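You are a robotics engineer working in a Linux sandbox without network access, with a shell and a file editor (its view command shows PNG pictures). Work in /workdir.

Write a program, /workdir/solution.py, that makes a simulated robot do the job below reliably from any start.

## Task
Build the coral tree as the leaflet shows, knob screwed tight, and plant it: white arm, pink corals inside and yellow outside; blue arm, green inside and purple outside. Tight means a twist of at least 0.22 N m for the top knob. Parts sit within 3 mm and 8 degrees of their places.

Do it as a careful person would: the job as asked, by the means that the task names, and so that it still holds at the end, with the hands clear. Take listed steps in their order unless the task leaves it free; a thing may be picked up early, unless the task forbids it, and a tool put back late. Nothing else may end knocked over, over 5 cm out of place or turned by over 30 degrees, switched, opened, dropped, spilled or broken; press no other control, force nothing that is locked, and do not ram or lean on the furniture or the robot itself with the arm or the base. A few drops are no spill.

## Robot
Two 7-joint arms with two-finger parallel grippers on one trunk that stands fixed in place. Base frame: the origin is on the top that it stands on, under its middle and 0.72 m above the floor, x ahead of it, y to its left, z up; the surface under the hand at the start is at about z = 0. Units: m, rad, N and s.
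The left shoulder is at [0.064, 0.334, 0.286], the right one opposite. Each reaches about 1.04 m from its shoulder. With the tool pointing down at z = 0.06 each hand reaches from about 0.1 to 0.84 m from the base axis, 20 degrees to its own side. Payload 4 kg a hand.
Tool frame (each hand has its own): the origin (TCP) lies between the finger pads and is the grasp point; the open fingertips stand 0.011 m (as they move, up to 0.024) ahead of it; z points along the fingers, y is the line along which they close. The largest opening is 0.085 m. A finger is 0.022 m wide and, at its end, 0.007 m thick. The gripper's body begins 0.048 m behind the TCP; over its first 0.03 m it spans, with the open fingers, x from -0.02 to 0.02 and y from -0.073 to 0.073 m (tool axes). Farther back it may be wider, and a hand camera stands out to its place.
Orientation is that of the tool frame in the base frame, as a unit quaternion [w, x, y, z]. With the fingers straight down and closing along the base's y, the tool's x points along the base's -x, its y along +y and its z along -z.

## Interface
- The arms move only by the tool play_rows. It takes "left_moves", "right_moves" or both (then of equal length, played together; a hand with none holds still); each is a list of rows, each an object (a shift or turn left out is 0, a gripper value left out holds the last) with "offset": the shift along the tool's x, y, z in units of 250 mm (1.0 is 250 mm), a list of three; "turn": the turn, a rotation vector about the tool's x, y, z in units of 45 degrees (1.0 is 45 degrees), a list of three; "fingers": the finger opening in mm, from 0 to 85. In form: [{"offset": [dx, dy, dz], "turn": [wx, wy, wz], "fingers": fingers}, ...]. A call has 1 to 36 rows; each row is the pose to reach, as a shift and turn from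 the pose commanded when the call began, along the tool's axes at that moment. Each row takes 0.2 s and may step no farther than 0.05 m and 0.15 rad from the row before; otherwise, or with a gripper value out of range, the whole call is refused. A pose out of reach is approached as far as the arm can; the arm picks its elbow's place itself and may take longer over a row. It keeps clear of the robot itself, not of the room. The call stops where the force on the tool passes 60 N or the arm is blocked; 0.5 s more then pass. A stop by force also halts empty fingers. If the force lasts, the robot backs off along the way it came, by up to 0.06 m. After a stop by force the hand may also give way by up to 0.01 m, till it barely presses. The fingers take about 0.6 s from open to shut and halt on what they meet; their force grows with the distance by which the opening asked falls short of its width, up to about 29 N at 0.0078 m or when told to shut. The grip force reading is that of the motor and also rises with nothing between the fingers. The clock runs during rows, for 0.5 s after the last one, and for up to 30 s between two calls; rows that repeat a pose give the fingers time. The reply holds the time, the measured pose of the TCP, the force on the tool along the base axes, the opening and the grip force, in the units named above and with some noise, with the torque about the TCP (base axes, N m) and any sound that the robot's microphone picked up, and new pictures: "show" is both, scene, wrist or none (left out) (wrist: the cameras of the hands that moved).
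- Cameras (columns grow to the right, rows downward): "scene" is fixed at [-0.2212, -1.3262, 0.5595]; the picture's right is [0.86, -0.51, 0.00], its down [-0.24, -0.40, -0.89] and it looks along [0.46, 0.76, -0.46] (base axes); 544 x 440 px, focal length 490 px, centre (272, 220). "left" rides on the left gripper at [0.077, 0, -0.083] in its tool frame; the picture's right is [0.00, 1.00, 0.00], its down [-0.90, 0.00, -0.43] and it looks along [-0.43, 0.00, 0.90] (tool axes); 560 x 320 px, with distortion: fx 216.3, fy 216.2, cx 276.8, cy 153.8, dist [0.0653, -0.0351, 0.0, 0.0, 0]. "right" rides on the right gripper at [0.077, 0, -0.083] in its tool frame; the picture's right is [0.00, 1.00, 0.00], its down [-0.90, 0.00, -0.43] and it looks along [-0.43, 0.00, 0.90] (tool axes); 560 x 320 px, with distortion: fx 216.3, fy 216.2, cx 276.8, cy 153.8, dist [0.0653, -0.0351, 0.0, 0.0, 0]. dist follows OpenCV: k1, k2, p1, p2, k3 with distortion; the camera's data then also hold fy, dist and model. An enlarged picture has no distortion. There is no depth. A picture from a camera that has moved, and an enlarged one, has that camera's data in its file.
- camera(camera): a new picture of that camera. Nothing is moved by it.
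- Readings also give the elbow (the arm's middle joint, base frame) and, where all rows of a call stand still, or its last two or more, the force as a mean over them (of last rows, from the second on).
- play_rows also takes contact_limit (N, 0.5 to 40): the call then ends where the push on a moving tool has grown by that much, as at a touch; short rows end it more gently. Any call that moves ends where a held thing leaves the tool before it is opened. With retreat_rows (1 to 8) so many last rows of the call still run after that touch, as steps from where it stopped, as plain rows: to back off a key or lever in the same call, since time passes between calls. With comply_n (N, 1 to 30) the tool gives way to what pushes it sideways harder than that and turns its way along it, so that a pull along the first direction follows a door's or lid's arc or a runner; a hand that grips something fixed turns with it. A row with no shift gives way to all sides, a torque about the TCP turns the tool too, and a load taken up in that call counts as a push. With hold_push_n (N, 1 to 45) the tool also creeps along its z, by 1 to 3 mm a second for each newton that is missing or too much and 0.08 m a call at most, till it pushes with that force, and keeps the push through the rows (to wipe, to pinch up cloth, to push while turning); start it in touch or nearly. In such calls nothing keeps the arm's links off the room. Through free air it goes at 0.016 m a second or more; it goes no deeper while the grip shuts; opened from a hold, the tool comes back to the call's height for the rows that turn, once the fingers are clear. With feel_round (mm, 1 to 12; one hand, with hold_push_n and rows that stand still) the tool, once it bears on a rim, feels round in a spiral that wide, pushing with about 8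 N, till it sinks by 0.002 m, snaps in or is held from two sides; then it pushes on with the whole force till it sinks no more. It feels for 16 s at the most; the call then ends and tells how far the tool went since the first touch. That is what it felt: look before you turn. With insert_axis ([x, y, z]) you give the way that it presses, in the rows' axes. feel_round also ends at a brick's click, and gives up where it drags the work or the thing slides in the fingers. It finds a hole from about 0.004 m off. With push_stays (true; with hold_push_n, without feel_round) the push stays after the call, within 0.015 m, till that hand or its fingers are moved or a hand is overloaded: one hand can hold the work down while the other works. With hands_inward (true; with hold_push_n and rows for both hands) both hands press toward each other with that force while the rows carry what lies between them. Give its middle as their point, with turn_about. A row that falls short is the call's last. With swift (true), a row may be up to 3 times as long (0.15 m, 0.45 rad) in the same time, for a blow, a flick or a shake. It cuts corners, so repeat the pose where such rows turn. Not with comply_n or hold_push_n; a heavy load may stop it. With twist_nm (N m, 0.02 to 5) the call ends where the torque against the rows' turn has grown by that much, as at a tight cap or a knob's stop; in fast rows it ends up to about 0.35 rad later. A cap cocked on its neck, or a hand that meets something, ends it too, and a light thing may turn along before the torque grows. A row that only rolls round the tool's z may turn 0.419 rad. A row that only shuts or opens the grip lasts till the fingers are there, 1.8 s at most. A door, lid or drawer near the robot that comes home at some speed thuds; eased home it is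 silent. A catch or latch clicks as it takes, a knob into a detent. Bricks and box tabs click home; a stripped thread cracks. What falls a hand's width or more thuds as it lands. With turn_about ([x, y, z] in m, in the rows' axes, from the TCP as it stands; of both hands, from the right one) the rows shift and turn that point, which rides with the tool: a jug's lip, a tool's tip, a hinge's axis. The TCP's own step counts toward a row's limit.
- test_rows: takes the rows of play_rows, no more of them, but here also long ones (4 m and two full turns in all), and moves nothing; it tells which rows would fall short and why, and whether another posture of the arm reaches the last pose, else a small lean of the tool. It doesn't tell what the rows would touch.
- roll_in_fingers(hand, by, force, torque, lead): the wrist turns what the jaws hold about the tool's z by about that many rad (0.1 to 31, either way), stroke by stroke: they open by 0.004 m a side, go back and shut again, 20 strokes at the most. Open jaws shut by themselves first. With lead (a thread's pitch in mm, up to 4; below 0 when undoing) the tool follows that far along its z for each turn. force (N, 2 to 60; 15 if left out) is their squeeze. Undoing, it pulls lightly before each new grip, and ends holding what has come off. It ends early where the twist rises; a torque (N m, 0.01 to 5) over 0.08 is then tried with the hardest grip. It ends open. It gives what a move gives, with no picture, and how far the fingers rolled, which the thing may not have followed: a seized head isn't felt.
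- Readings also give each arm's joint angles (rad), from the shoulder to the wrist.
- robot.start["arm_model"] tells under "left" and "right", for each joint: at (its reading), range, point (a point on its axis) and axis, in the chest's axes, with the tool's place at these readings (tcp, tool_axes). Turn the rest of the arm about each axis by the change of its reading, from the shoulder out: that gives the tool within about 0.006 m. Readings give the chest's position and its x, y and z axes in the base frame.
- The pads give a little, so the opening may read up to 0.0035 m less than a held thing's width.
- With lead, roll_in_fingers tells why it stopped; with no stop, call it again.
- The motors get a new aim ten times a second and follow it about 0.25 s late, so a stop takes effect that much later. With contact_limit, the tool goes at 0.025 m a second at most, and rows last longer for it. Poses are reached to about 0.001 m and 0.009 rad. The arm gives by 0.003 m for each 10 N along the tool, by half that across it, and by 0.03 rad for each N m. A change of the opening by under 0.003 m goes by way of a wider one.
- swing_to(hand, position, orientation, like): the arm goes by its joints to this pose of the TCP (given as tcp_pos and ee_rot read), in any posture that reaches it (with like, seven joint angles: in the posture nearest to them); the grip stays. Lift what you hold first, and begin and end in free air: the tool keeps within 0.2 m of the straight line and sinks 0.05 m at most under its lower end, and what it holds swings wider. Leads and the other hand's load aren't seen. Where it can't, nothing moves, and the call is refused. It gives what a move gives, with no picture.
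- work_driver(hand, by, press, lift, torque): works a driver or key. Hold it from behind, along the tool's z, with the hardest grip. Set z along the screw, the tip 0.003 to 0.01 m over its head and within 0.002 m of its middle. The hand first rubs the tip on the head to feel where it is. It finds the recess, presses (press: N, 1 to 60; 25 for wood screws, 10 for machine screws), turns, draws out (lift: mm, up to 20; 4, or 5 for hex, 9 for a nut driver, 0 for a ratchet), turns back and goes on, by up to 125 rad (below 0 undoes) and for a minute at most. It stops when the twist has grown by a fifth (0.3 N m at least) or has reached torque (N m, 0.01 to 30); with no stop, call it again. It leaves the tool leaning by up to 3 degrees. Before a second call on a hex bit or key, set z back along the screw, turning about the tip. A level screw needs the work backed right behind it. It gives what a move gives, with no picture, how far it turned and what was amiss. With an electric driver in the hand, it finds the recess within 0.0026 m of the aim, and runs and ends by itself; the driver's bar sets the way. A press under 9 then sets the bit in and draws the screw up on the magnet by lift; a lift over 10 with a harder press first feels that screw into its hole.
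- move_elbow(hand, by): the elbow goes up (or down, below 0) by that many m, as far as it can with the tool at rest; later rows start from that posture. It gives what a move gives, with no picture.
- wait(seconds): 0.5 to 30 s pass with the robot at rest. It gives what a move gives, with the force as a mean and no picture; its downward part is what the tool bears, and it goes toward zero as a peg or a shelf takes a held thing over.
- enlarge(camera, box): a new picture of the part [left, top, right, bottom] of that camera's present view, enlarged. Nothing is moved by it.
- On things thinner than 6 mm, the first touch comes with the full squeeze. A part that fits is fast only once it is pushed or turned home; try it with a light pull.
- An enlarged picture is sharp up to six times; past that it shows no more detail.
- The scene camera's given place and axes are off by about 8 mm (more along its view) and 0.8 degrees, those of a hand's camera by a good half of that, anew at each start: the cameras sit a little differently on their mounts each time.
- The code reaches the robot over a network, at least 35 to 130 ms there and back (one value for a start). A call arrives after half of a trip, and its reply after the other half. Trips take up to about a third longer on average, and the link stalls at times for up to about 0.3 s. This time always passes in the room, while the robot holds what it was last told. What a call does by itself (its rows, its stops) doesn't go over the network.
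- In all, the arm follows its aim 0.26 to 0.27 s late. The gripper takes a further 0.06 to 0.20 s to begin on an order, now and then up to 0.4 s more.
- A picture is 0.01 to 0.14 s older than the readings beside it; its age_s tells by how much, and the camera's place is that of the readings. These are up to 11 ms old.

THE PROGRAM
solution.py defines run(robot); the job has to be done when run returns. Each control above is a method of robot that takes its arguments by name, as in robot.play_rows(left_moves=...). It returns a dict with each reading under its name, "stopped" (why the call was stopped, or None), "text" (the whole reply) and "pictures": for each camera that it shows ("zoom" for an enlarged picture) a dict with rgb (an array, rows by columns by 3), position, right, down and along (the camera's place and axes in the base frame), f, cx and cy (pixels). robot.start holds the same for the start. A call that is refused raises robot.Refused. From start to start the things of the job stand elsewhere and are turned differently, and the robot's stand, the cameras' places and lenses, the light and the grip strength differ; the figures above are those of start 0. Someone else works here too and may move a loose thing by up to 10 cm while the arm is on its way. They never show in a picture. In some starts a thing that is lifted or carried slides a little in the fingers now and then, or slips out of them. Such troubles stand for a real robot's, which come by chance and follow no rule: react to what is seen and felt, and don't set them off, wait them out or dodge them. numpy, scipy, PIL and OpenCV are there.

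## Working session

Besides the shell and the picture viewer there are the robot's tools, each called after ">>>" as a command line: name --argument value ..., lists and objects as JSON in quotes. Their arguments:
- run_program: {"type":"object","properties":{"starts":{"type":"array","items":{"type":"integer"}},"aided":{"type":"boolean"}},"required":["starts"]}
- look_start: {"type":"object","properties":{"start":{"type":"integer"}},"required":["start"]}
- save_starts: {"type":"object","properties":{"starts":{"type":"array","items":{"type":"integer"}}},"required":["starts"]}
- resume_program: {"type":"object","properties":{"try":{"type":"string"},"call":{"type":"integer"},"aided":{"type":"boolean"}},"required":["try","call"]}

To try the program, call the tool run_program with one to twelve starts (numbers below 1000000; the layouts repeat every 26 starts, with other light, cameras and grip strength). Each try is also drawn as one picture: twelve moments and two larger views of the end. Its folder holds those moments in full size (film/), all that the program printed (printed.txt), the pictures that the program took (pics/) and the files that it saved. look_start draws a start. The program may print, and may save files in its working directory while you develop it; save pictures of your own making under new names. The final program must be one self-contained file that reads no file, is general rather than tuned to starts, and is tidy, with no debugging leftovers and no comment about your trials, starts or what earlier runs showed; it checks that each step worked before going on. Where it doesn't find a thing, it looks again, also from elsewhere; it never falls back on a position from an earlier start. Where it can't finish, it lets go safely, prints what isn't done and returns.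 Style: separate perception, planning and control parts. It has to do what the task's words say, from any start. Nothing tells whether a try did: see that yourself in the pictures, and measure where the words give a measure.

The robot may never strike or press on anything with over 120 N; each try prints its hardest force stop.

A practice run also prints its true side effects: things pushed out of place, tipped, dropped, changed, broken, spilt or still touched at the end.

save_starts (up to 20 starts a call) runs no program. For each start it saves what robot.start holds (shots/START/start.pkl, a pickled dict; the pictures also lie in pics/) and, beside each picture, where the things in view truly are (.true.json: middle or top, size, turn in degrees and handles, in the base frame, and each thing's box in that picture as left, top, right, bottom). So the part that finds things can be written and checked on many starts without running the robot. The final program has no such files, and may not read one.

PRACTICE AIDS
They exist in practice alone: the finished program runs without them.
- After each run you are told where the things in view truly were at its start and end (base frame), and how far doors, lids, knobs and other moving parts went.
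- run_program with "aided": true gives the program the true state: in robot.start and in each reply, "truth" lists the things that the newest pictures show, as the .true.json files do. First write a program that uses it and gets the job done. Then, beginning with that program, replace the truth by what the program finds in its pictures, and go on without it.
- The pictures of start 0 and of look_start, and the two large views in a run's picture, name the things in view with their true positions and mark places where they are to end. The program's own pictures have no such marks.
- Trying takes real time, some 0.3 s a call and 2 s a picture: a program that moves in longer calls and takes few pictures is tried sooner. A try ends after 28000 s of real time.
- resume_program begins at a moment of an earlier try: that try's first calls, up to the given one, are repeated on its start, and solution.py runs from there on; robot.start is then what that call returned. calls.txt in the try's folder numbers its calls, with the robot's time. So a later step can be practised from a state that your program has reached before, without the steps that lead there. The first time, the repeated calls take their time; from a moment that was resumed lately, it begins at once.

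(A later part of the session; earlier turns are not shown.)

```bash
cd /workdir && cat src/1_geometry.py src/2_kit.py src/3_perception.py
```

```text
"""Builds the coral tree as its leaflet shows, screws the knob tight and plants the corals.

The file has six parts: geometry, the kit, perception, planning, control and the job itself.
Poses are 4 x 4 matrices in the base frame unless said otherwise; units are m, rad, N and N m.
"""
import itertools
import math
from contextlib import contextmanager, suppress
from dataclasses import dataclass, field, replace
from functools import lru_cache

import cv2
import numpy as np
from scipy.optimize import least_squares, linear_sum_assignment
from scipy.spatial.transform import Rotation

# ======================================================================================
# Geometry
# ======================================================================================

X, Y, Z = np.eye(3)
DEGREE = np.pi / 180


def frame(position=(0, 0, 0), rotation=None):
    pose = np.eye(4)
    pose[:3, 3] = position
    if rotation is not None:
        pose[:3, :3] = rotation
    return pose


def shift(x=0.0, y=0.0, z=0.0):
    return frame((x, y, z))


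def turn(vector):
    return frame(rotation=cv2.Rodrigues(np.asarray(vector, float))[0])


def twist(six):
    """The pose given by a shift and a rotation vector."""
    return frame(six[:3]) @ turn(six[3:])


def on_table(x, y, yaw=0.0, z=0.0):
    return twist((x, y, z, 0, 0, yaw))


def inverse(pose):
    return frame(-pose[:3, 3] @ pose[:3, :3], pose[:3, :3].T)


def apply(pose, points):
    return np.asarray(points) @ pose[:3, :3].T + pose[:3, 3]


def rotation_vector(pose):
    return Rotation.from_matrix(pose[:3, :3]).as_rotvec()


def distance(a, b):
    return float(np.linalg.norm(a[:3, 3] - b[:3, 3]))


def angle(a, b):
    return float(np.arccos(np.clip((np.sum(a[:3, :3] * b[:3, :3]) - 1) / 2, -1, 1)))


def step_between(a, b):
    """The shift and rotation vector that lead from a to b, in a's axes."""
    step = inverse(a) @ b
    return np.r_[step[:3, 3], rotation_vector(step)]


def straight(a, b):
    """Poses along the straight way from a to b."""
    n = math.ceil(max(distance(a, b) / 0.02, angle(a, b) / 0.12, 1))
    step = step_between(a, b)
    return [a @ twist(step * k / n) for k in range(n + 1)]


def pointing_down(yaw, tilt=0.0):
    """Tool axes with the fingers down; a positive tilt brings the camera over the fingertips."""
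    return turn(Z * yaw) @ turn(Y * (np.pi + tilt))


def ring(radius, z, x=0.0, y=0.0, corners=24):
    a = np.arange(corners) * 2 * np.pi / corners
    return np.c_[x + radius * np.cos(a), y + radius * np.sin(a), np.full(corners, z)]


def rectangle(length, width, z):
    return np.array([(a * length / 2, b * width / 2, z) for a, b in ((1, 1), (-1, 1), (-1, -1), (1, -1))])


def ball(centre, radius):
    k = np.arange(160) + 0.5
    z = 1 - k / 80
    flat = np.sqrt(1 - z * z)
    return np.add(centre, radius * np.c_[flat * np.cos(2.39996 * k), flat * np.sin(2.39996 * k), z])


class Solid:
    """A box or an upright cylinder, kept as ten planes so that many are tested at once."""

    NORMALS = np.vstack([ring(1, 0, corners=8), Z, -Z])

    def __init__(self, pose, size, is_round=False):
        self.pose, self.size, self.is_round = pose, np.array(size, float), is_round
        reach = np.abs(self.NORMALS) @ self.size / 2
        if is_round:
            reach[:8] = self.size[0] / 2
        normals = self.NORMALS @ pose[:3, :3].T
        self.planes = np.c_[normals, -reach - normals @ pose[:3, 3]].astype(np.float32)
        half = np.abs(pose[:3, :3]) @ self.size / 2
        self.low, self.high = pose[:3, 3] - half, pose[:3, 3] + half

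    def moved(self, pose):
        return Solid(pose @ self.pose, self.size, self.is_round)

    def grown(self, margin):
        return Solid(self.pose, self.size + 2 * margin, self.is_round)

    def corners(self):
        shape = ring(0.5, 0, corners=12) if self.is_round else rectangle(1, 1, 0)
        return apply(self.pose, np.vstack([shape - Z / 2, shape + Z / 2]) * self.size)

    def gap(self, points):
        """A lower bound of each point's distance; below zero inside."""
        flat = np.reshape(points, (-1, 3)).astype(np.float32)
        return (self.planes[:, :3] @ flat.T + self.planes[:, 3:]).max(0).reshape(np.shape(points)[:-1])

    def spheres(self, largest=0.010):
        """Rows of (x, y, z, radius) that fill the solid and mark its corners."""
        radius = min(largest, self.size.min() / 2)
        room = self.size / 2 - radius
        axes = [np.linspace(-r, r, int(np.ceil(2 * r / (1.6 * radius) - 1e-6)) + 1) for r in room]
        centres = np.array(list(itertools.product(*axes)))
        if self.is_round:
            out = np.linalg.norm(centres[:, :2], axis=1, keepdims=True)
            centres[:, :2] *= np.minimum(1, room[0] / (out + 1e-9))
        return np.vstack([np.insert(apply(self.pose, centres), 3, radius, axis=1),
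                          np.insert(self.corners(), 3, 0, axis=1)])


def block(xs, ys, zs):
    spans = np.array([xs, ys, zs], float)
    return Solid(frame(spans.mean(1)), np.ptp(spans, axis=1))


def slab(length, width, foot, top, x=0.0, y=0.0, is_round=False):
    return Solid(shift(x, y, (foot + top) / 2), (length, width, top - foot), is_round)


def cylinder(diameter, foot, top, x=0.0, y=0.0):
    return slab(diameter, diameter, foot, top, x, y, is_round=True)


def rod(start, end, diameter):
    along = np.subtract(end, start)
    axes = Rotation.align_vectors([along], [Z])[0].as_matrix()
    return Solid(frame(start + along / 2, axes), (diameter, diameter, np.linalg.norm(along)), is_round=True)


def hidden(eye, points, solids, margin=0.0):
    """For each point, whether one of the solids, grown by the margin, stands between it and the eye."""
    if not solids or not len(points):
        return np.zeros(len(points), bool)
    planes = np.array([s.planes for s in solids], float)
    at_eye = (planes[..., :3] @ eye + planes[..., 3] - margin)[..., None]
    slope = planes[..., :3] @ (points - eye).T + 1e-12
    crossing = -at_eye / slope
    enter = np.where(slope < 0, crossing, 0).max(1)
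    leave = np.where(slope > 0, crossing, 1).min(1)
    return (np.maximum(enter, 0) < np.minimum(leave, 0.985)).any(0)


# ======================================================================================
# The kit, the leaflet's steps and the shape of the robot
# ======================================================================================


@dataclass(eq=False)
class Contour:
    """A convex shape whose outline shows in a picture: one of its cues is higher inside than outside."""
    corners: np.ndarray
    cues: str                       # names, parted by spaces
    facing: np.ndarray = None       # set for a flat shape, which is seen from this side only
    is_hole: bool = False

    def shows(self, eye, up):
        """Whether it shows to that eye. A face does so only if it is lit from above."""
        if self.facing is None:
            return True
        if not self.is_hole and up @ self.facing < 0.5:
            return False
        sight = eye - self.corners.mean(0)
        return sight @ self.facing > 0.15 * np.linalg.norm(sight)


@dataclass(eq=False)
class Kind:
    """A kind of thing. Its frame lies in the middle of its body's underside, x along the long side."""
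    name: str
    size: tuple                     # of the body, which is what the fingers hold
    colour: str
    contours: list
    fits: int = 2                   # in how many turns about z it fits its seat; 0 for any
    is_round: bool = False
    extras: list = field(default_factory=list)      # solids besides the body
    peg: float = 0.0                # length of the peg under the body

    def __post_init__(self):
        self.solids = [slab(*self.size[:2], 0, self.size[2], is_round=self.is_round)] + self.extras
        self.middle = Z * self.size[2] / 2
        self.corners = np.vstack([solid.corners() for solid in self.solids])
        self.grip_floor = 0.0018 if self.size[2] < 0.02 else max(0.005, self.size[2] - 0.028)
        self.radius = max(np.linalg.norm(c.corners - self.middle, axis=1).max() for c in self.contours)


def through_holes(height, square=True, round_at=(), radius=0.0055, colour="dark"):
    holes = []
    for z, facing in ((height, Z), (0.0, -Z)):
        shapes = [rectangle(0.021, 0.021, z)] * square + [ring(radius, z, x) for x in round_at]
        holes += [Contour(shape, "warm" if colour == "blue" else "dark", facing, is_hole=True) for shape in shapes]
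    return holes


def bright_part(name, size, colour, fits, round_at=(), is_round=False):
    """A part whose upper face stands out from its shaded sides."""
    corners = np.vstack([ring(size[0] / 2, z, corners=36) if is_round else rectangle(*size[:2], z) for z in (size[2], 0.0)])
    faces = [Contour(corners[(corners - corners.mean(0)) @ facing > 0], colour, facing)
             for facing in (Z, -Z) + (X, -X, Y, -Y) * (not is_round)]
    return Kind(name, size, colour, faces + through_holes(size[2], True, round_at, colour=colour), fits, is_round)


def dark_part(name, size, fits, holes, bevel=0.0003):
    """A part of which the silhouette stands out: it is darker or bluer than its shadow."""
    corners = np.vstack([rectangle(size[0] - 2 * bevel, size[1] - 2 * bevel, z) for z in (bevel, size[2] - bevel)])
    return Kind(name, size, "dark", [Contour(corners, "dark slate")] + holes, fits)


@lru_cache(None)
def close_up(kind):
    """The kind as it shows between the fingers: by its top as well as its silhouette, against any background."""
    faces = [contour for contour in kind.contours if not contour.is_hole]
    if faces[0].facing is not None:
        more = [Contour(np.vstack([face.corners for face in faces]), kind.colour + " white dark")]
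    else:
        more = [Contour(faces[0].corners[4:], "white dark", Z)] * (kind.colour == "dark")
    return replace(kind, contours=kind.contours + more)


@lru_cache(None)
def peg_hole(colour):
    """The mouth of a hole for a coral's peg in a face of that colour."""
    return Kind("hole", (0.011, 0.011, 0.0), colour, through_holes(0.0, False, (0.0,), colour=colour)[:1], 0, True)


def coral(colour, height):
    """A coloured crown on a grey disc, which is its body, with a peg."""
    disc = Contour(np.vstack([ring(0.0137, 0.0), ring(0.0137, 0.010)]), "white slate")
    peg = Contour(np.vstack([ring(0.0048, 0.0), ring(0.0048, -0.015), ring(0.0035, -0.018)]), "white slate")
    return Kind(colour + " coral", (0.028, 0.028, 0.010), colour, [disc, peg], 0, True,
                [cylinder(0.027, 0.010, height), cylinder(0.010, -0.018, 0)], peg=0.018)


def rests(kind):
    """The poses in which the kind can lie on a level face: upright, and for a stocky one on its side."""
    is_stocky = kind.size[2] > 0.8 * kind.size[0]
    return [np.eye(4)] + [shift(z=kind.size[0] / 2) @ turn(Y * np.pi / 2)] * is_stocky


PLATE_TOP, POST_TOP, STUD_TOP, PIN_TOP = 0.012, 0.168, 0.185, 0.033
PINS = [(x, y) for x in (-0.072, 0.072) for y in (-0.016, 0.016)]
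TRAY_HOLES = [shift(x, y, 0.024) for x in (-0.081, -0.027, 0.027, 0.081) for y in (-0.028, 0.028)]

STAND = Kind("stand", (0.22, 0.13, PLATE_TOP), "slate",
             [Contour(rectangle(0.219, 0.129, PLATE_TOP - 0.0003), "slate", Z),
              Contour(np.vstack([ring(0.004, POST_TOP), ring(0.004, STUD_TOP - 0.001)]), "white")],
             extras=[slab(0.02, 0.02, 0, POST_TOP), cylinder(0.009, POST_TOP, STUD_TOP)]
             + [cylinder(0.009, 0, PIN_TOP, x, y) for x, y in PINS])
TRAY = dark_part("tray", (0.22, 0.11, 0.024), 2, [])
WEIGHT = dark_part("ballast weight", (0.06, 0.048, 0.016), 2, through_holes(0.016, False, (-0.016, 0.016), 0.005), 0.0005)
SHORT_COLLAR = dark_part("short collar", (0.03, 0.03, 0.025), 4, through_holes(0.025))
LONG_COLLAR = bright_part("long collar", (0.03, 0.03, 0.05), "white", 4)
WHITE_ARM = bright_part("white arm", (0.31, 0.036, 0.012), "white", 2, (-0.13, -0.08, 0.08, 0.13))
BLUE_ARM = bright_part("blue arm", (0.26, 0.036, 0.012), "blue", 2, (-0.11, -0.06, 0.06, 0.11))
TAG = bright_part("number tag", (0.048, 0.048, 0.008), "yellow", 4, is_round=True)
KNOB = Kind("top knob", (0.036, 0.036, 0.035), "orange",
            [Contour(np.vstack([ring(0.0177, 0.0), ring(0.0177, 0.026), ring(0.011, 0.035)]), "orange")], 0, True)
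PINK, GREEN, YELLOW, PURPLE = coral("pink", 0.036), coral("green", 0.028), coral("yellow", 0.051), coral("purple", 0.043)
ARMS, CORALS = (WHITE_ARM, BLUE_ARM), (PINK, GREEN, YELLOW, PURPLE)

LEAFLET_WIDTH, LEAFLET_SLOPE = 0.42, 62 * DEGREE
THREAD_LENGTH, THREAD_PITCH = 0.005, 0.001
TIGHT = 0.22


@dataclass(eq=False)
class Step:
    """A step of the leaflet: a part sinks by `depth` into its seat, which is given in the frame of its base."""
    kind: Kind
    base: Kind
    seat: np.ndarray
    depth: float


def leaflet_steps():
    steps = [Step(WEIGHT, STAND, on_table(x, 0, 90 * DEGREE, PLATE_TOP), PIN_TOP - PLATE_TOP) for x in (-0.072, 0.072)]
    height = PLATE_TOP
    for kind, yaw in ((LONG_COLLAR, 0), (WHITE_ARM, 0), (LONG_COLLAR, 0), (BLUE_ARM, 90), (SHORT_COLLAR, 0), (TAG, 0)):
        steps.append(Step(kind, STAND, on_table(0, 0, yaw * DEGREE, height), STUD_TOP - height))
        height += kind.size[2]
    steps.append(Step(KNOB, STAND, shift(z=height + THREAD_LENGTH), STUD_TOP - height - THREAD_LENGTH))
    for kind, base, x in ((PINK, WHITE_ARM, 0.08), (YELLOW, WHITE_ARM, 0.13),
                          (GREEN, BLUE_ARM, 0.06), (PURPLE, BLUE_ARM, 0.11)):
        steps += [Step(kind, base, shift(side * x, 0, base.size[2]), kind.peg) for side in (-1, 1)]
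    return steps


STEPS = leaflet_steps()
KIT = [STAND, TRAY] + [step.kind for step in STEPS]

WIDE_OPEN = 0.085
CAMERA_MOUNT = shift(0.077, 0, -0.0827) @ turn(Y * -25.5 * DEGREE) @ turn(Z * 90 * DEGREE)
TRUNK = [cylinder(0.11, 0, 0.1), block((-0.12, 0.08), (-0.03, 0.03), (0, 0.105)), rod((0, 0, 0.1), (-0.2, 0, 0.85), 0.06)]


def fingertip(opening):
    """How far the fingertips stand ahead of the TCP: they move on an arc."""
    return 0.05715 * np.sqrt(1 - ((opening / 2 - 0.0052) / 0.05715) ** 2) - 0.0327


def hand_shape(opening):
    """The hand in the tool frame, as three lists of solids: fingers, knuckles, and all behind them."""
    half, tip = opening / 2, fingertip(opening)
    fingers, knuckles = [], []
    for side in (-1, 1):
        fingers += [block((-0.011, 0.011), side * np.add(half, (0, 0.007)), (tip - 0.038, tip)),
                    block((-0.009, 0.009), side * np.add(half, (0.005, 0.0145)), (tip - 0.038, tip - 0.008))]
        knuckles += [block((-0.019, 0.019), side * np.add(half, (0, 0.034)), (tip - 0.054, tip - 0.036)),
                     block((-0.020, 0.020), (side * 0.3 * half, side * min(half + 0.046, 0.075)), (-0.056, tip - 0.050))]
    behind = [block((-0.020, 0.020), (-0.073, 0.073), (-0.100, -0.048)),        # body
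              block((-0.055, -0.031), (-0.013, 0.013), (-0.126, -0.084)),       # cable socket
              block((0.067, 0.102), (-0.014, 0.014), (-0.119, -0.083)),         # hand camera
< truncated lines 348-604 >
... = np.zeros(len(points))
    span = max(2.0, reach * view.scale(apply(pose, kind.middle)))
    offsets = np.arange(-np.ceil(span) - 2.5, np.ceil(span) + 2.6, 0.5)
    for number in np.unique(numbers):
        cues, mine = kind.contours[number].cues.split(), numbers == number
        lines = pixels[mine, None] + normals[mine, None] * offsets[:, None]
        aside = normals[mine, None, ::-1] * (1.2, -1.2)
        profiles = np.array([sum(sample(view.cue(cue), lines + k * aside) for k in (-1, 0, 1)) / 3 / CUES[cue][1]
                             for cue in cues])
        light = sample(view.cue("white"), lines)[:, 5:-5]
        slope = profiles[..., 6:-2] - profiles[..., 2:-6]
        before, here, after = slope[..., :-2], slope[..., 1:-1], slope[..., 2:]
        contrast = (profiles[..., 10:] - profiles[..., :-10]) / (light + 15)
        contrast = np.where((here >= before) & (here > after) & (here > 0), contrast, 0)
        best = np.argmax(contrast.max(0) * np.exp(-(offsets[5:-5] / span) ** 2), axis=1)
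        each = np.arange(len(best))
        at = (contrast.argmax(0)[each, best], each, best)
        fine = 0.25 * (after[at] - before[at]) / np.maximum(2 * here[at] - before[at] - after[at], 1e-6)
        pixels[mine] += normals[mine] * (offsets[5:-5][best] + np.clip(fine, -0.25, 0.25))[:, None]
        strength[mine] = np.clip((contrast[at] - 0.2) / 0.6, 0, 1)
    at_foot = apply(pose, points)[:, 2] < min(kind.solids[0].moved(pose).low[2], PLATE_TOP) + 0.002
    return Edges(view, points, normals, numbers, pixels, strength,
                 strength * np.where(at_foot & (kind.colour == "dark"), 0.05, 1), in_sight)


@dataclass(eq=False)
class Sighting:
    pose: np.ndarray
    quality: float          # the share of the contours in sight that lies on edges
    edges: list

    @property
    def in_sight(self):
        return max(e.in_sight for e in self.edges)


SLIDING, PLANAR, ROCKING = (0.02, 0.02, 0, 0, 0, 0), (0.02, 0.02, 0, 0, 0, 0.5), (0.02, 0.02, 0, 0, 0.1, 0.5)
TURNING, RISING = (0, 0, 0, 0, 0, 0.05), (0.001, 0.001, 0.02, 0, 0, 0.05)


def refine(views, kind, pose, blockers=(), plane=None, freedom=PLANAR, reaches=(0.003, 0.0015, 0.001)):
    """Fits the kind's contours to the edges near them.

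    `freedom` tells how far the thing may shift along and turn about the axes of `plane`, by default the table's.
    """
    plane = frame(apply(pose, kind.middle)) if plane is None else plane
    moves = np.diag(freedom)[np.nonzero(freedom)]
    local = inverse(plane) @ pose
    amounts = np.zeros(len(moves))
    scales = [view.scale(plane[:3, 3]) for view in views]
    tolerances = [max(0.7, 0.0003 * scale) for scale in scales]
    for reach in reaches:
        edges = [find_edges(view, kind, pose, blockers, reach) for view in views]
        trust = np.concatenate([e.trust for e in edges])

        def misses(values):
            moved = plane @ twist(values @ moves) @ local
            return np.concatenate([e.misses(moved) / t for e, t in zip(edges, tolerances)])

        for softness in (reach / 0.0007, 1.5, 1.0):
            now = misses(amounts)
            slopes = np.array([(misses(amounts + d) - now) / 1e-3 for d in np.eye(len(moves)) * 1e-3])
            weighted = slopes * trust / (1 + (now / softness) ** 2)
            amounts -= np.linalg.solve(weighted @ slopes.T + 10 * np.eye(len(moves)), weighted @ now + 10 * amounts)
        pose = plane @ twist(amounts @ moves) @ local
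    strength = np.concatenate([e.strength for e in edges])
    quality = np.mean(strength * np.exp(-(misses(amounts) / 2) ** 2)) if len(strength) >= 12 else 0.0
    return Sighting(pose, float(quality), edges)


def search(view, kind, pose, spread, turns, blockers=(), plane=None):
    """The pose that suits the view best among shifts of up to `spread` in the plane and those turns in it."""
    plane = frame(apply(pose, kind.middle)) if plane is None else plane
    scale = view.scale(plane[:3, 3])
    step = max(spread / 8, 0.001, 1.2 / scale)
    line = np.arange(-np.ceil(spread / step), np.ceil(spread / step) + 1) * step
    shifts = np.array(list(itertools.product(line, line))) @ plane[:3, :2].T
    best = (-np.inf, pose)
    for by in turns:
        turned = plane @ turn(Z * by) @ inverse(plane) @ pose
        points, normals, numbers, _ = outline(view, kind, turned, blockers, 80)
        total = np.zeros(len(shifts))
        for number in np.unique(numbers):
            mine = numbers == number
            pixels = view.project(apply(turned, points[mine]) + shifts[:, None])
            steps = np.array([sample(view.steps(cue, max(0.7, 0.45 * step * scale)), pixels)
                              for cue in kind.contours[number].cues.split()])
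            across = (steps * normals[mine]).sum(-1)
            along = abs(steps[..., 0] * normals[mine, 1] - steps[..., 1] * normals[mine, 0])
            total += (np.tanh(np.maximum(across - 0.5 * along, 0).max(0) * 0.8) * view.contains(pixels)).sum(1)
        score = total / (len(points) + 5) - 0.02 * np.linalg.norm(shifts, axis=1) / spread
        if score.max() > best[0]:
            best = (score.max(), frame(shifts[score.argmax()]) @ turned)
    return best[1]


def turns_within(kind, limit):
    """Turns of up to `limit` to either side, close enough to each other for a search."""
    n = int(np.ceil(limit / min(0.003 / kind.radius, 0.12)))
    return sorted(np.linspace(-limit, limit, 2 * n + 1), key=abs)


def locate(view, kind, pose, blockers=(), spread=0.010, swivel=0.1, plane=None):
    """Finds a thing that is near that pose."""
    rough = search(view, kind, pose, spread, turns_within(kind, swivel), blockers, plane)
    return refine([view], kind, rough, blockers, plane)


def locate_roughly(view, kind, pose, blockers, spread):
    """Like locate, for a camera that is not calibrated yet: the thing may seem nearer or farther than it is."""
    sight = apply(pose, kind.middle) - view.eye
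    nearer = [frame(by * sight / np.linalg.norm(sight)) @ pose for by in np.linspace(-0.024, 0.024, 7)]
    return max((locate(view, kind, each, blockers, spread, 0.03) for each in nearer), key=lambda s: s.quality)


def between_pads(kind, in_hand):
    """A pose in the tool frame as the shut pads leave it: centred between them and square to them."""
    closing = in_hand[1, :3]
    across = closing * (1, 1, 0) if kind.is_round else np.round(closing)
    across = in_hand[:3, :3] @ across / np.linalg.norm(across)
    squared = turn(np.cross(across, Y)) @ in_hand
    return shift(y=-apply(squared, kind.middle)[1]) @ squared


def locate_held(view, kind, in_hand):
    """Finds a held thing, which may have slid along the pads."""
    pads = view.tool @ frame(0.014 * Z, np.transpose([Z, X, Y]))
    return locate(view, close_up(kind), view.tool @ in_hand, spread=0.008, swivel=0.3, plane=pads)


def colour_share(view, kind, pose, blockers=()):
    """How well the pixels just within the kind's outline go with its colour."""
    points, normals, numbers, _ = outline(view, kind, pose, blockers)
    own = np.array([c.cues.startswith(kind.colour) and not c.is_hole for c in kind.contours])[numbers]
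    if not own.any():
        return 0.0
    pixels = view.project(apply(pose, points[own])) + normals[own] * 0.0023 * view.scale(apply(pose, kind.middle))
    return float(sample(view.likeness(kind.colour), pixels[None]).mean())


def by_colour(seen, kind, blockers):
    """The sighting, rated down if its colour is not that of the kind."""
    share = np.mean([colour_share(edges.view, kind, seen.pose, blockers) for edges in seen.edges])
    return replace(seen, quality=seen.quality * min(1.0, share / 0.55))


def table_map(view, image, height, cell, blockers=()):
    """The image as seen from straight above, for things of that height: (map, where it is valid, cell places)."""
    xs = np.arange(-0.12, 0.66, cell)
    ys = view.eye[1] + np.arange(-0.66, 0.66, cell)
    places = np.dstack(np.meshgrid(xs, ys) + (np.full((len(ys), len(xs)), height),))
    pixels = view.project(places)
    valid = view.contains(pixels) & (sample(view.mask(view.hand_solids + list(blockers)).astype(np.float32), pixels) == 0)
    left, top, width, rows = cv2.boundingRect(valid.astype(np.uint8))
    part = np.s_[top:top + max(rows, 1), left:left + max(width, 1)]
    return sample(image, pixels[part]), valid[part], places[part]


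def stencil(kind, pose, cell):
    """A filter that answers to the kind's colour within its outline from above, and not around it or in its holes."""
    half = int((kind.radius + 0.012) / cell)
    body, holes = np.zeros((2, 2 * half + 1, 2 * half + 1), np.uint8)
    for contour in kind.contours:
        if contour.is_hole or contour.cues.startswith(kind.colour):
            corners = (apply(pose, contour.corners) - apply(pose, kind.middle))[:, :2] / cell + half
            cv2.fillConvexPoly(holes if contour.is_hole else body,
                               cv2.convexHull(np.round(corners * 16).astype(np.int32)), 1, shift=4)
    holes = cv2.erode(holes, np.ones((2, 2), np.uint8)) * (kind.colour != "dark")
    around = cv2.dilate(body, np.ones((2 * int(0.008 / cell) + 1,) * 2, np.uint8)) - body
    face = body * (1 - holes)
    hole_weight = 0.6 if holes.sum() > 4 else 0.0
    return (face / face.sum() - hole_weight * holes / max(holes.sum(), 1)
            - (1 - hole_weight) * around / around.sum()).astype(np.float32)


def detect(view, kind, blockers, rest, most=5):
    """Sightings of the kind anywhere in the view, in the pose `rest` shifted and turned on the level."""
    cell = 0.002 if kind.radius < 0.05 else 0.004
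    middle = apply(rest, kind.middle)
    height = kind.solids[0].moved(rest).high[2] if kind.contours[0].facing is not None else middle[2]
    likeness, valid, places = table_map(view, view.likeness(kind.colour), height, cell, blockers)
    if valid.sum() < 100:
        return []
    likeness = np.where(valid, likeness, np.median(likeness[valid]))
    period = 2 * np.pi / (kind.fits or 24) if rest[2, 2] > 0.99 else 2 * np.pi
    yaws = np.linspace(0, period, int(np.ceil(period / min(0.012 / kind.radius, 0.27))), endpoint=False)
    answers = np.array([cv2.filter2D(likeness, -1, stencil(kind, turn(Z * yaw) @ rest, cell),
                                     borderType=cv2.BORDER_REPLICATE) for yaw in yaws])
    best = answers.max(0) * (valid | (kind.radius > 0.05))      # the middle of a large thing may be hidden
    sightings = []
    for _ in range(most):
        at = np.unravel_index(best.argmax(), best.shape)
        if best[at] < 0.15:
            break
        best[np.linalg.norm(places - places[at], axis=2) < max(0.02, kind.size[1] / 2)] = 0
        pose = on_table(*places[at][:2], yaws[answers[:, at[0], at[1]].argmax()]) @ shift(*-middle[:2]) @ rest
        swivel = period / 2 if kind.radius < 0.05 and kind.fits else period / len(yaws)
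        seen = by_colour(locate(view, kind, pose, blockers, 0.004 + 2 * cell, swivel), kind, blockers)
        seen.quality *= min(1.0, seen.in_sight / 0.7)
        sightings.append(seen)
    return sightings


def apart(sightings, kind):
    """The sightings from the best on, without those that are at the place of a better one."""
    kept = []
    for seen in sorted(sightings, key=lambda s: -s.quality):
        if all(distance(seen.pose @ frame(kind.middle), other.pose @ frame(kind.middle)) > 0.015 for other in kept):
            kept.append(seen)
    return kept


def detect_parts(views, kind, blockers, rest):
    """Like detect, but each sighting is fitted and rated in all views that show it."""
    for seen in apart([seen for view in views for seen in detect(view, kind, blockers, rest) if seen.quality > 0.35], kind):
        showing = [view for view in views if outline(view, kind, seen.pose, blockers)[3] > 0.8 * seen.in_sight]
        seen = by_colour(refine(showing or [seen.edges[0].view], kind, seen.pose, blockers), kind, blockers)
        yield replace(seen, quality=seen.quality * min(1.0, seen.in_sight / 0.7))


def crowns(view, kind, blockers, height, cell=0.0015):
    """The middles of the patches, taken to be at that height, that have the colour and size of this coral's crown."""
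    likeness, valid, places = table_map(view, view.likeness(kind.colour), height, cell, blockers)
    mask = cv2.morphologyEx(np.uint8(likeness > 0.4), cv2.MORPH_CLOSE, np.ones((3, 3)))
    _, labels, boxes, _ = cv2.connectedComponentsWithStats(mask * valid)
    return [places[labels == k].mean(0) for k, (_, _, *sides, area) in enumerate(boxes)
            if k and area * cell ** 2 > 0.00015 and 0.012 < min(sides) * cell and max(sides) * cell < 0.055]


def detect_corals(views, kind, blockers, level):
    """Sightings of the coral on a face of that height. It lies on its side if disc and peg show beside the crown."""
    def lying(view, crown, tilt):
        on_rim = frame(crown * (1, 1, 0) + Z * (level + 0.014)) @ shift(x=0.004 - kind.extras[0].pose[2, 3])
        own = turn(Y * tilt) @ shift(z=-0.005)
        pose = search(view, kind, on_rim @ own, 0.008, np.arange(0, 360, 10) * DEGREE, blockers, frame(crown))
        return refine(views, kind, pose, blockers, pose @ inverse(own), ROCKING)

    for view in views:
        for crown in crowns(view, kind, blockers, level + 0.02):
            seen = max((lying(view, crown, tilt * DEGREE) for tilt in (62, 76, 90, 104, 118)), key=lambda s: s.quality)
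            upright = Sighting(frame(crown * (1, 1, 0) + Z * (level + kind.peg)), 0.7, seen.edges)
            yield replace(seen, quality=seen.quality + 0.3) if seen.quality > 0.52 else upright


def fit_camera(camera, groups, starts, are_known):
    """Finds the camera's seat on its mount. Each group holds one thing's sightings; gives the things' poses.

    `starts` holds their poses so far, which are known well if another camera has measured them.
    """
    mount_errors = (0.004, 0.004, 0.008, 0.008, 0.008, 0.008)
    thing_errors = np.tile((2e-5, 2e-5, 2e-4, 0.0003) if are_known else (1, 1, 1, 0.0003), len(groups))

    def poses_of(values):
        return [pose @ on_table(*own[:3]) for pose, own in zip(starts, values[6:].reshape(-1, 4))]

    def misses(values):
        seat, rows = twist(values[:6]), []
        for group, pose, swell in zip(groups, poses_of(values), values[9::4]):
            for sighting in group:
                edges = sighting.edges[0]
                off = edges.misses(pose, edges.view.given @ seat) / edges.view.scale(pose[:3, 3]) + swell
                rows.append(off[edges.trust > 0.6])
        return np.concatenate(rows)

    def costs(values):
        off = np.r_[misses(values) / 0.0004, values[6:] / thing_errors]
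        return np.r_[0.5 * off / np.sqrt(1 + np.hypot(1, off)), values[:6] / mount_errors]     # outliers count for less

    best = least_squares(costs, np.r_[camera.error, np.zeros(4 * len(groups))], x_scale=1e-3, max_nfev=40).x
    camera.error = best[:6]
    return poses_of(best)
```

```bash
cd /workdir && sed -n 165,235p src/2_kit.py; sed -n 1,192p src/3_perception.py
```

```text
                    block((-0.009, 0.009), side * np.add(half, (0.005, 0.0145)), (tip - 0.038, tip - 0.008))]
        knuckles += [block((-0.019, 0.019), side * np.add(half, (0, 0.034)), (tip - 0.054, tip - 0.036)),
                     block((-0.020, 0.020), (side * 0.3 * half, side * min(half + 0.046, 0.075)), (-0.056, tip - 0.050))]
    behind = [block((-0.020, 0.020), (-0.073, 0.073), (-0.100, -0.048)),        # body
              block((-0.055, -0.031), (-0.013, 0.013), (-0.126, -0.084)),       # cable socket
              block((0.067, 0.102), (-0.014, 0.014), (-0.119, -0.083)),         # hand camera
              block((0.036, 0.072), (-0.010, 0.010), (-0.128, -0.098)),         # its stalk
              block((0.038, 0.081), (-0.047, 0.047), (-0.178, -0.142)),         # housing on the wrist
              cylinder(0.080, -0.150, -0.086)]                                  # coupling
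    return fingers, knuckles, behind


class Kinematics:
    """An arm whose shoulder axes meet, as do those of its wrist; with all joints at zero it points straight up."""

    def __init__(self, model, chest):
        placed, points, axes = chest, [], []
        for reading, point, axis in zip(model["at"], model["point"], np.array(model["axis"])):
            points.append(apply(placed, point))
            axes.append(placed[:3, :3] @ axis)
            placed = placed @ frame(point) @ turn(-reading * axis) @ inverse(frame(point))
        tool = placed @ frame(model["tcp"], np.transpose(model["tool_axes"]))
        self.signs = np.sign(np.sum(axes, axis=1))
        self.shoulder = np.r_[points[0][:2], points[1][2]]
        self.lengths = np.diff([points[1][2], points[3][2], points[5][2], tool[2, 3]])
        self.flange = frame(rotation=tool[:3, :3])
        self.low, self.high = np.transpose(model["range"])
        self.column = cylinder(0.115, 0, self.shoulder[2] + 0.14, *self.shoulder[:2])

    def forward(self, joints):
        """The places of the elbow and the wrist, and the tool's pose."""
        a = self.signs * joints
        pose, places = frame(self.shoulder), []
        for k, length in enumerate(self.lengths):
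            pose = pose @ turn(Z * a[2 * k]) @ turn(Y * a[2 * k + 1]) @ shift(z=length)
            places.append(pose[:3, 3])
        return places[0], places[1], pose @ turn(Z * a[6]) @ self.flange

    def wrist(self, tool):
        return tool[:3, 3] - self.lengths[2] * tool[:3, 2]

    def solve(self, tool, near=None):
        """The joint angles that give this pose with the elbow up, or None; `near` keeps the wrist from flipping."""
        upper, fore, _ = self.lengths
        x, y, z = self.wrist(tool) - self.shoulder
        bend = (x * x + y * y + z * z - upper ** 2 - fore ** 2) / (2 * upper * fore)
        if abs(bend) > 0.95:
            return None
        swing, elbow = math.atan2(y, x), math.acos(bend)
        lift = math.atan2(math.hypot(x, y), z) - math.atan2(fore * math.sin(elbow), upper + fore * bend)
        rest = (turn(Z * swing) @ turn(Y * (lift + elbow))).T @ tool @ self.flange.T
        side = math.copysign(1, rest[0, 2] if near is None else
                             rest[0, 2] * math.cos(near[4]) + rest[1, 2] * math.sin(self.signs[4] * near[4]))
        return self.signs * (swing, lift, 0, elbow, math.atan2(side * rest[1, 2], side * rest[0, 2]),
                             side * math.acos(max(-1, min(1, rest[2, 2]))),
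                             math.atan2(side * rest[2, 1], -side * rest[2, 0]))

    def strain(self, joints):
        """A cost that rises near the joints' ends."""
        if joints is None:
            return math.inf
        left = np.minimum(joints - self.low, self.high - joints)
        left[3] = min(left[3], joints[3] - 0.3)
        return math.inf if left.min() < 0.03 else float((np.maximum(1 - left / 0.25, 0) ** 2).sum())

    def links(self, joints):
        """The upper arm, in three pieces, the forearm and the wrist as solids."""
        elbow, wrist, tool = self.forward(joints)
        ends = np.vstack([np.linspace(self.shoulder, elbow, 4), wrist, apply(tool, -0.15 * Z)])
        return [rod(a, b, 0.1) for a, b in zip(ends, ends[1:])]


# ======================================================================================
# Perception
# ======================================================================================

# For each cue: its weights on red, green and blue, and the relative step at a clear edge.
CUES = {
    "white": ((0.33, 0.34, 0.33), 0.22),
    "dark": ((-0.33, -0.34, -0.33), 0.45),
    "slate": ((-1, 0, 1), 0.14),
    "blue": ((-1, 0, 1), 0.5),
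    "warm": ((1, 0, -1), 0.5),
    "yellow": ((0.5, 0.5, -1), 0.4),
    "orange": ((1, -0.7, -0.3), 0.5),
    "pink": ((0.8, -1, 0.2), 0.25),
    "green": ((-0.5, 1, -0.5), 0.25),
    "purple": ((0.4, -1, 0.6), 0.25),
}


class Camera:
    """What has been learnt of a hand's camera: its true seat on its mount, and its colour cast."""

    def __init__(self):
        self.error = np.zeros(6)
        self.gains = None
        self.is_calibrated = False


class View:
    """An undistorted picture of a hand's camera."""

    def __init__(self, picture, camera, tool, hand_solids):
        self.camera, self.tool, self.hand_solids = camera, tool, hand_solids
        self.raw = picture["rgb"]
        self.given = camera_place(picture)
        self.focal, self.centre = picture["f"], np.array([picture["cx"], picture["cy"]]) - 0.5
        self.size = np.array(self.raw.shape[1::-1])
        self._images = {}
        self.refresh()

    def refresh(self):
        """Takes over the camera's newest calibration."""
        self.pose = self.given @ twist(self.camera.error)
        self.eye = self.pose[:3, 3]
        self.rgb = self.raw.astype(np.float32) * (1 if self.camera.gains is None else self.camera.gains)
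        self._images.clear()

    def balance(self):
        """Sets the camera's gains so that the table in this wide view is grey."""
        self.camera.gains = self.table_colour().mean() / self.table_colour()
        self.refresh()

    def project(self, points, pose=None):
        pose = self.pose if pose is None else pose
        local = (points - pose[:3, 3]) @ pose[:3, :3]
        return self.centre + self.focal * local[..., :2] / np.maximum(local[..., 2:], 1e-3)

    def scale(self, point):
        """Pixels for each metre at that point."""
        return self.focal / max((point - self.eye) @ self.pose[:3, 2], 0.02)

    def contains(self, pixels, border=3):
        return ((pixels >= border) & (pixels < self.size - 1 - border)).all(-1)

    def cue(self, name, blur=0.7):
        key = (name, round(blur, 1))
        if key not in self._images:
            self._images[key] = cv2.GaussianBlur(self.rgb @ np.float32(CUES[name][0]), (0, 0), key[1])
        return self._images[key]

    def steps(self, name, blur):
        """The cue's gradient, scaled so that a clear edge has a length of one."""
        key = (name, round(blur, 1), "steps")
        if key not in self._images:
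            cue = self.cue(name, blur)
            gradient = np.dstack([cv2.Sobel(cue, -1, 1, 0), cv2.Sobel(cue, -1, 0, 1)]) / 8
            gain = 2.2 * np.hypot(blur, 1.0) / CUES[name][1] / (self.cue("white", blur) + 15)
            self._images[key] = (gradient * gain[..., None]).astype(np.float32)
        return self._images[key]

    def mask(self, solids):
        """The pixels that these solids cover."""
        mask = np.zeros(self.raw.shape[:2], np.uint8)
        for solid in solids:
            corners = solid.corners()
            if ((corners - self.eye) @ self.pose[:3, 2]).min() > 0.005:
                cv2.fillConvexPoly(mask, cv2.convexHull(self.project(corners).astype(np.int32)), 1)
        return mask > 0

    def table_colour(self):
        """The commonest colour that is not dark, which is that of the table in a wide view."""
        if "table" not in self._images:
            pixels = self.rgb[~self.mask(self.hand_solids)][::7]
            light = pixels.mean(1)
            low, high = np.percentile(light, (40, 80))
            self._images["table"] = np.median(pixels[(light >= low) & (light <= high)], axis=0)
        return self._images["table"]

    def likeness(self, colour):
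        """For each pixel, from 0 to 1, how well it goes with that colour."""
        def ramp(value, low, high):
            return np.clip((value - low) / (high - low), 0, 1)

        def over(a, b):
            return (a - b) / (a + b + 12)

        if colour in self._images:
            return self._images[colour]
        r, g, b = cv2.split(self.rgb)
        light = (r + g + b) / self.table_colour().sum()
        rules = {
            "white": lambda: ramp(light, 0.3, 1.3) * ramp(abs(over(r, b)), 0.3, 0.15),
            "dark": lambda: ramp(light, 0.52, 0.2),
            "slate": lambda: ramp(over(b, r), 0.04, 0.1) * ramp(over(b, r), 0.4, 0.3) * ramp(light, 0.2, 0.35),
            "blue": lambda: ramp(over(b, r), 0.25, 0.4) * ramp(over(g, r), 0.05, 0.15),
            "yellow": lambda: ramp(over(g, b), 0.16, 0.3) * ramp(over(r, g), 0.3, 0.2) * ramp(over(r, g), -0.06, 0),
            "orange": lambda: ramp(over(r, g), 0.2, 0.35) * ramp(over(g, b), 0.0, 0.12),
            "pink": lambda: (ramp(over(r, g), 0.08, 0.16) * ramp(over(b, g), 0.0, 0.05)
                             * ramp(abs(over(r, b) - 0.19), 0.22, 0.16)),
            "green": lambda: ramp(over(g, r), 0.04, 0.1) * ramp(over(g, b), 0.04, 0.12),
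            "purple": lambda: ramp(over(b, g), 0.18, 0.3) * ramp(over(r, g), 0.02, 0.08) * ramp(over(b, r), 0.05, 0.15),
        }
        return self._images.setdefault(colour, rules[colour]().astype(np.float32))


def camera_place(picture):
    axes = np.array([picture["right"], picture["down"], picture["along"]]).T
    return frame(picture["position"], Rotation.from_matrix(axes).as_matrix())


def sample(image, pixels):
    """The image's values at a two-dimensional array of pixel positions."""
    return cv2.remap(image, pixels.astype(np.float32), None, cv2.INTER_LINEAR, borderMode=cv2.BORDER_REPLICATE)


def outline(view, kind, pose, blockers, count=160):
    """Points on the kind's contours that the view would show, in the kind's frame.

    Gives the points, their inward normals in the picture, their contours' numbers, and the share in sight.
    """
    eye = apply(inverse(pose), view.eye)
    loops = []
    for number, contour in enumerate(kind.contours):
        if contour.shows(eye, pose[2, :3]):
            pixels = view.project(apply(pose, contour.corners))
            order = cv2.convexHull(pixels.astype(np.float32), returnPoints=False)[:, 0]
            order = np.r_[order, order[0]]
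            along = np.r_[0, np.cumsum(np.linalg.norm(np.diff(pixels[order], axis=0), axis=1) + 1e-9)]
            loops.append((number, contour.corners[order], pixels[order], along))
    density = count / max(sum(math.sqrt(loop[3][-1]) for loop in loops), 1)
    points, normals, numbers = [np.zeros((0, 3))], [np.zeros((0, 2))], [np.zeros(0, int)]
    for number, corners, pixels, along in loops:
        n = int(np.clip(along[-1] / np.clip(math.sqrt(along[-1]) / density, 1.5, 10), 8, 600))
        at = (np.arange(n) + 0.5) * along[-1] / n
        side = np.searchsorted(along, at) - 1
        length = np.diff(along)[side, None]
        points.append(corners[side] + (corners[side + 1] - corners[side]) * (at - along[side])[:, None] / length)
        normals.append((pixels[side + 1] - pixels[side])[:, ::-1] * (-1, 1) / length)
        numbers.append(np.full(n, number))
    points, normals, numbers = map(np.concatenate, (points, normals, numbers))
    placed = apply(pose, points)
    seen = view.contains(view.project(placed))
    seen[seen] = ~hidden(view.eye, placed[seen], view.hand_solids + list(blockers), 0.0015)
    return points[seen], normals[seen], numbers[seen], seen.mean() if len(seen) else 0.0


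@dataclass(eq=False)
class Edges:
    """Edges found in a view, each with the point of the kind's contours that it belongs to."""
    view: View
    points: np.ndarray
    normals: np.ndarray
    numbers: np.ndarray
    pixels: np.ndarray
    strength: np.ndarray
    trust: np.ndarray       # low where a dark thing meets its own shadow
    in_sight: float

    def misses(self, pose, camera_pose=None):
        """By how many pixels each point lies inside its edge."""
        return ((self.view.project(apply(pose, self.points), camera_pose) - self.pixels) * self.normals).sum(1)


def find_edges(view, kind, pose, blockers, reach):
    """Looks across each contour, `reach` to either side, for the step in the contour's cue."""
    points, normals, numbers, in_sight = outline(view, kind, pose, blockers)
    pixels = view.project(apply(pose, points))
    if kind is SHORT_COLLAR:    # the walls of its hole are as light as its top, so no rim shows above them
        wall = ((view.project(apply(pose, points * (1, 1, 0) + kind.middle)) - pixels) * normals).sum(1)
        points, normals, numbers, pixels = (each[(numbers == 0) | (wall < 0)] for each in (points, normals, numbers, pixels))
    strength = np.zeros(len(points))
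```

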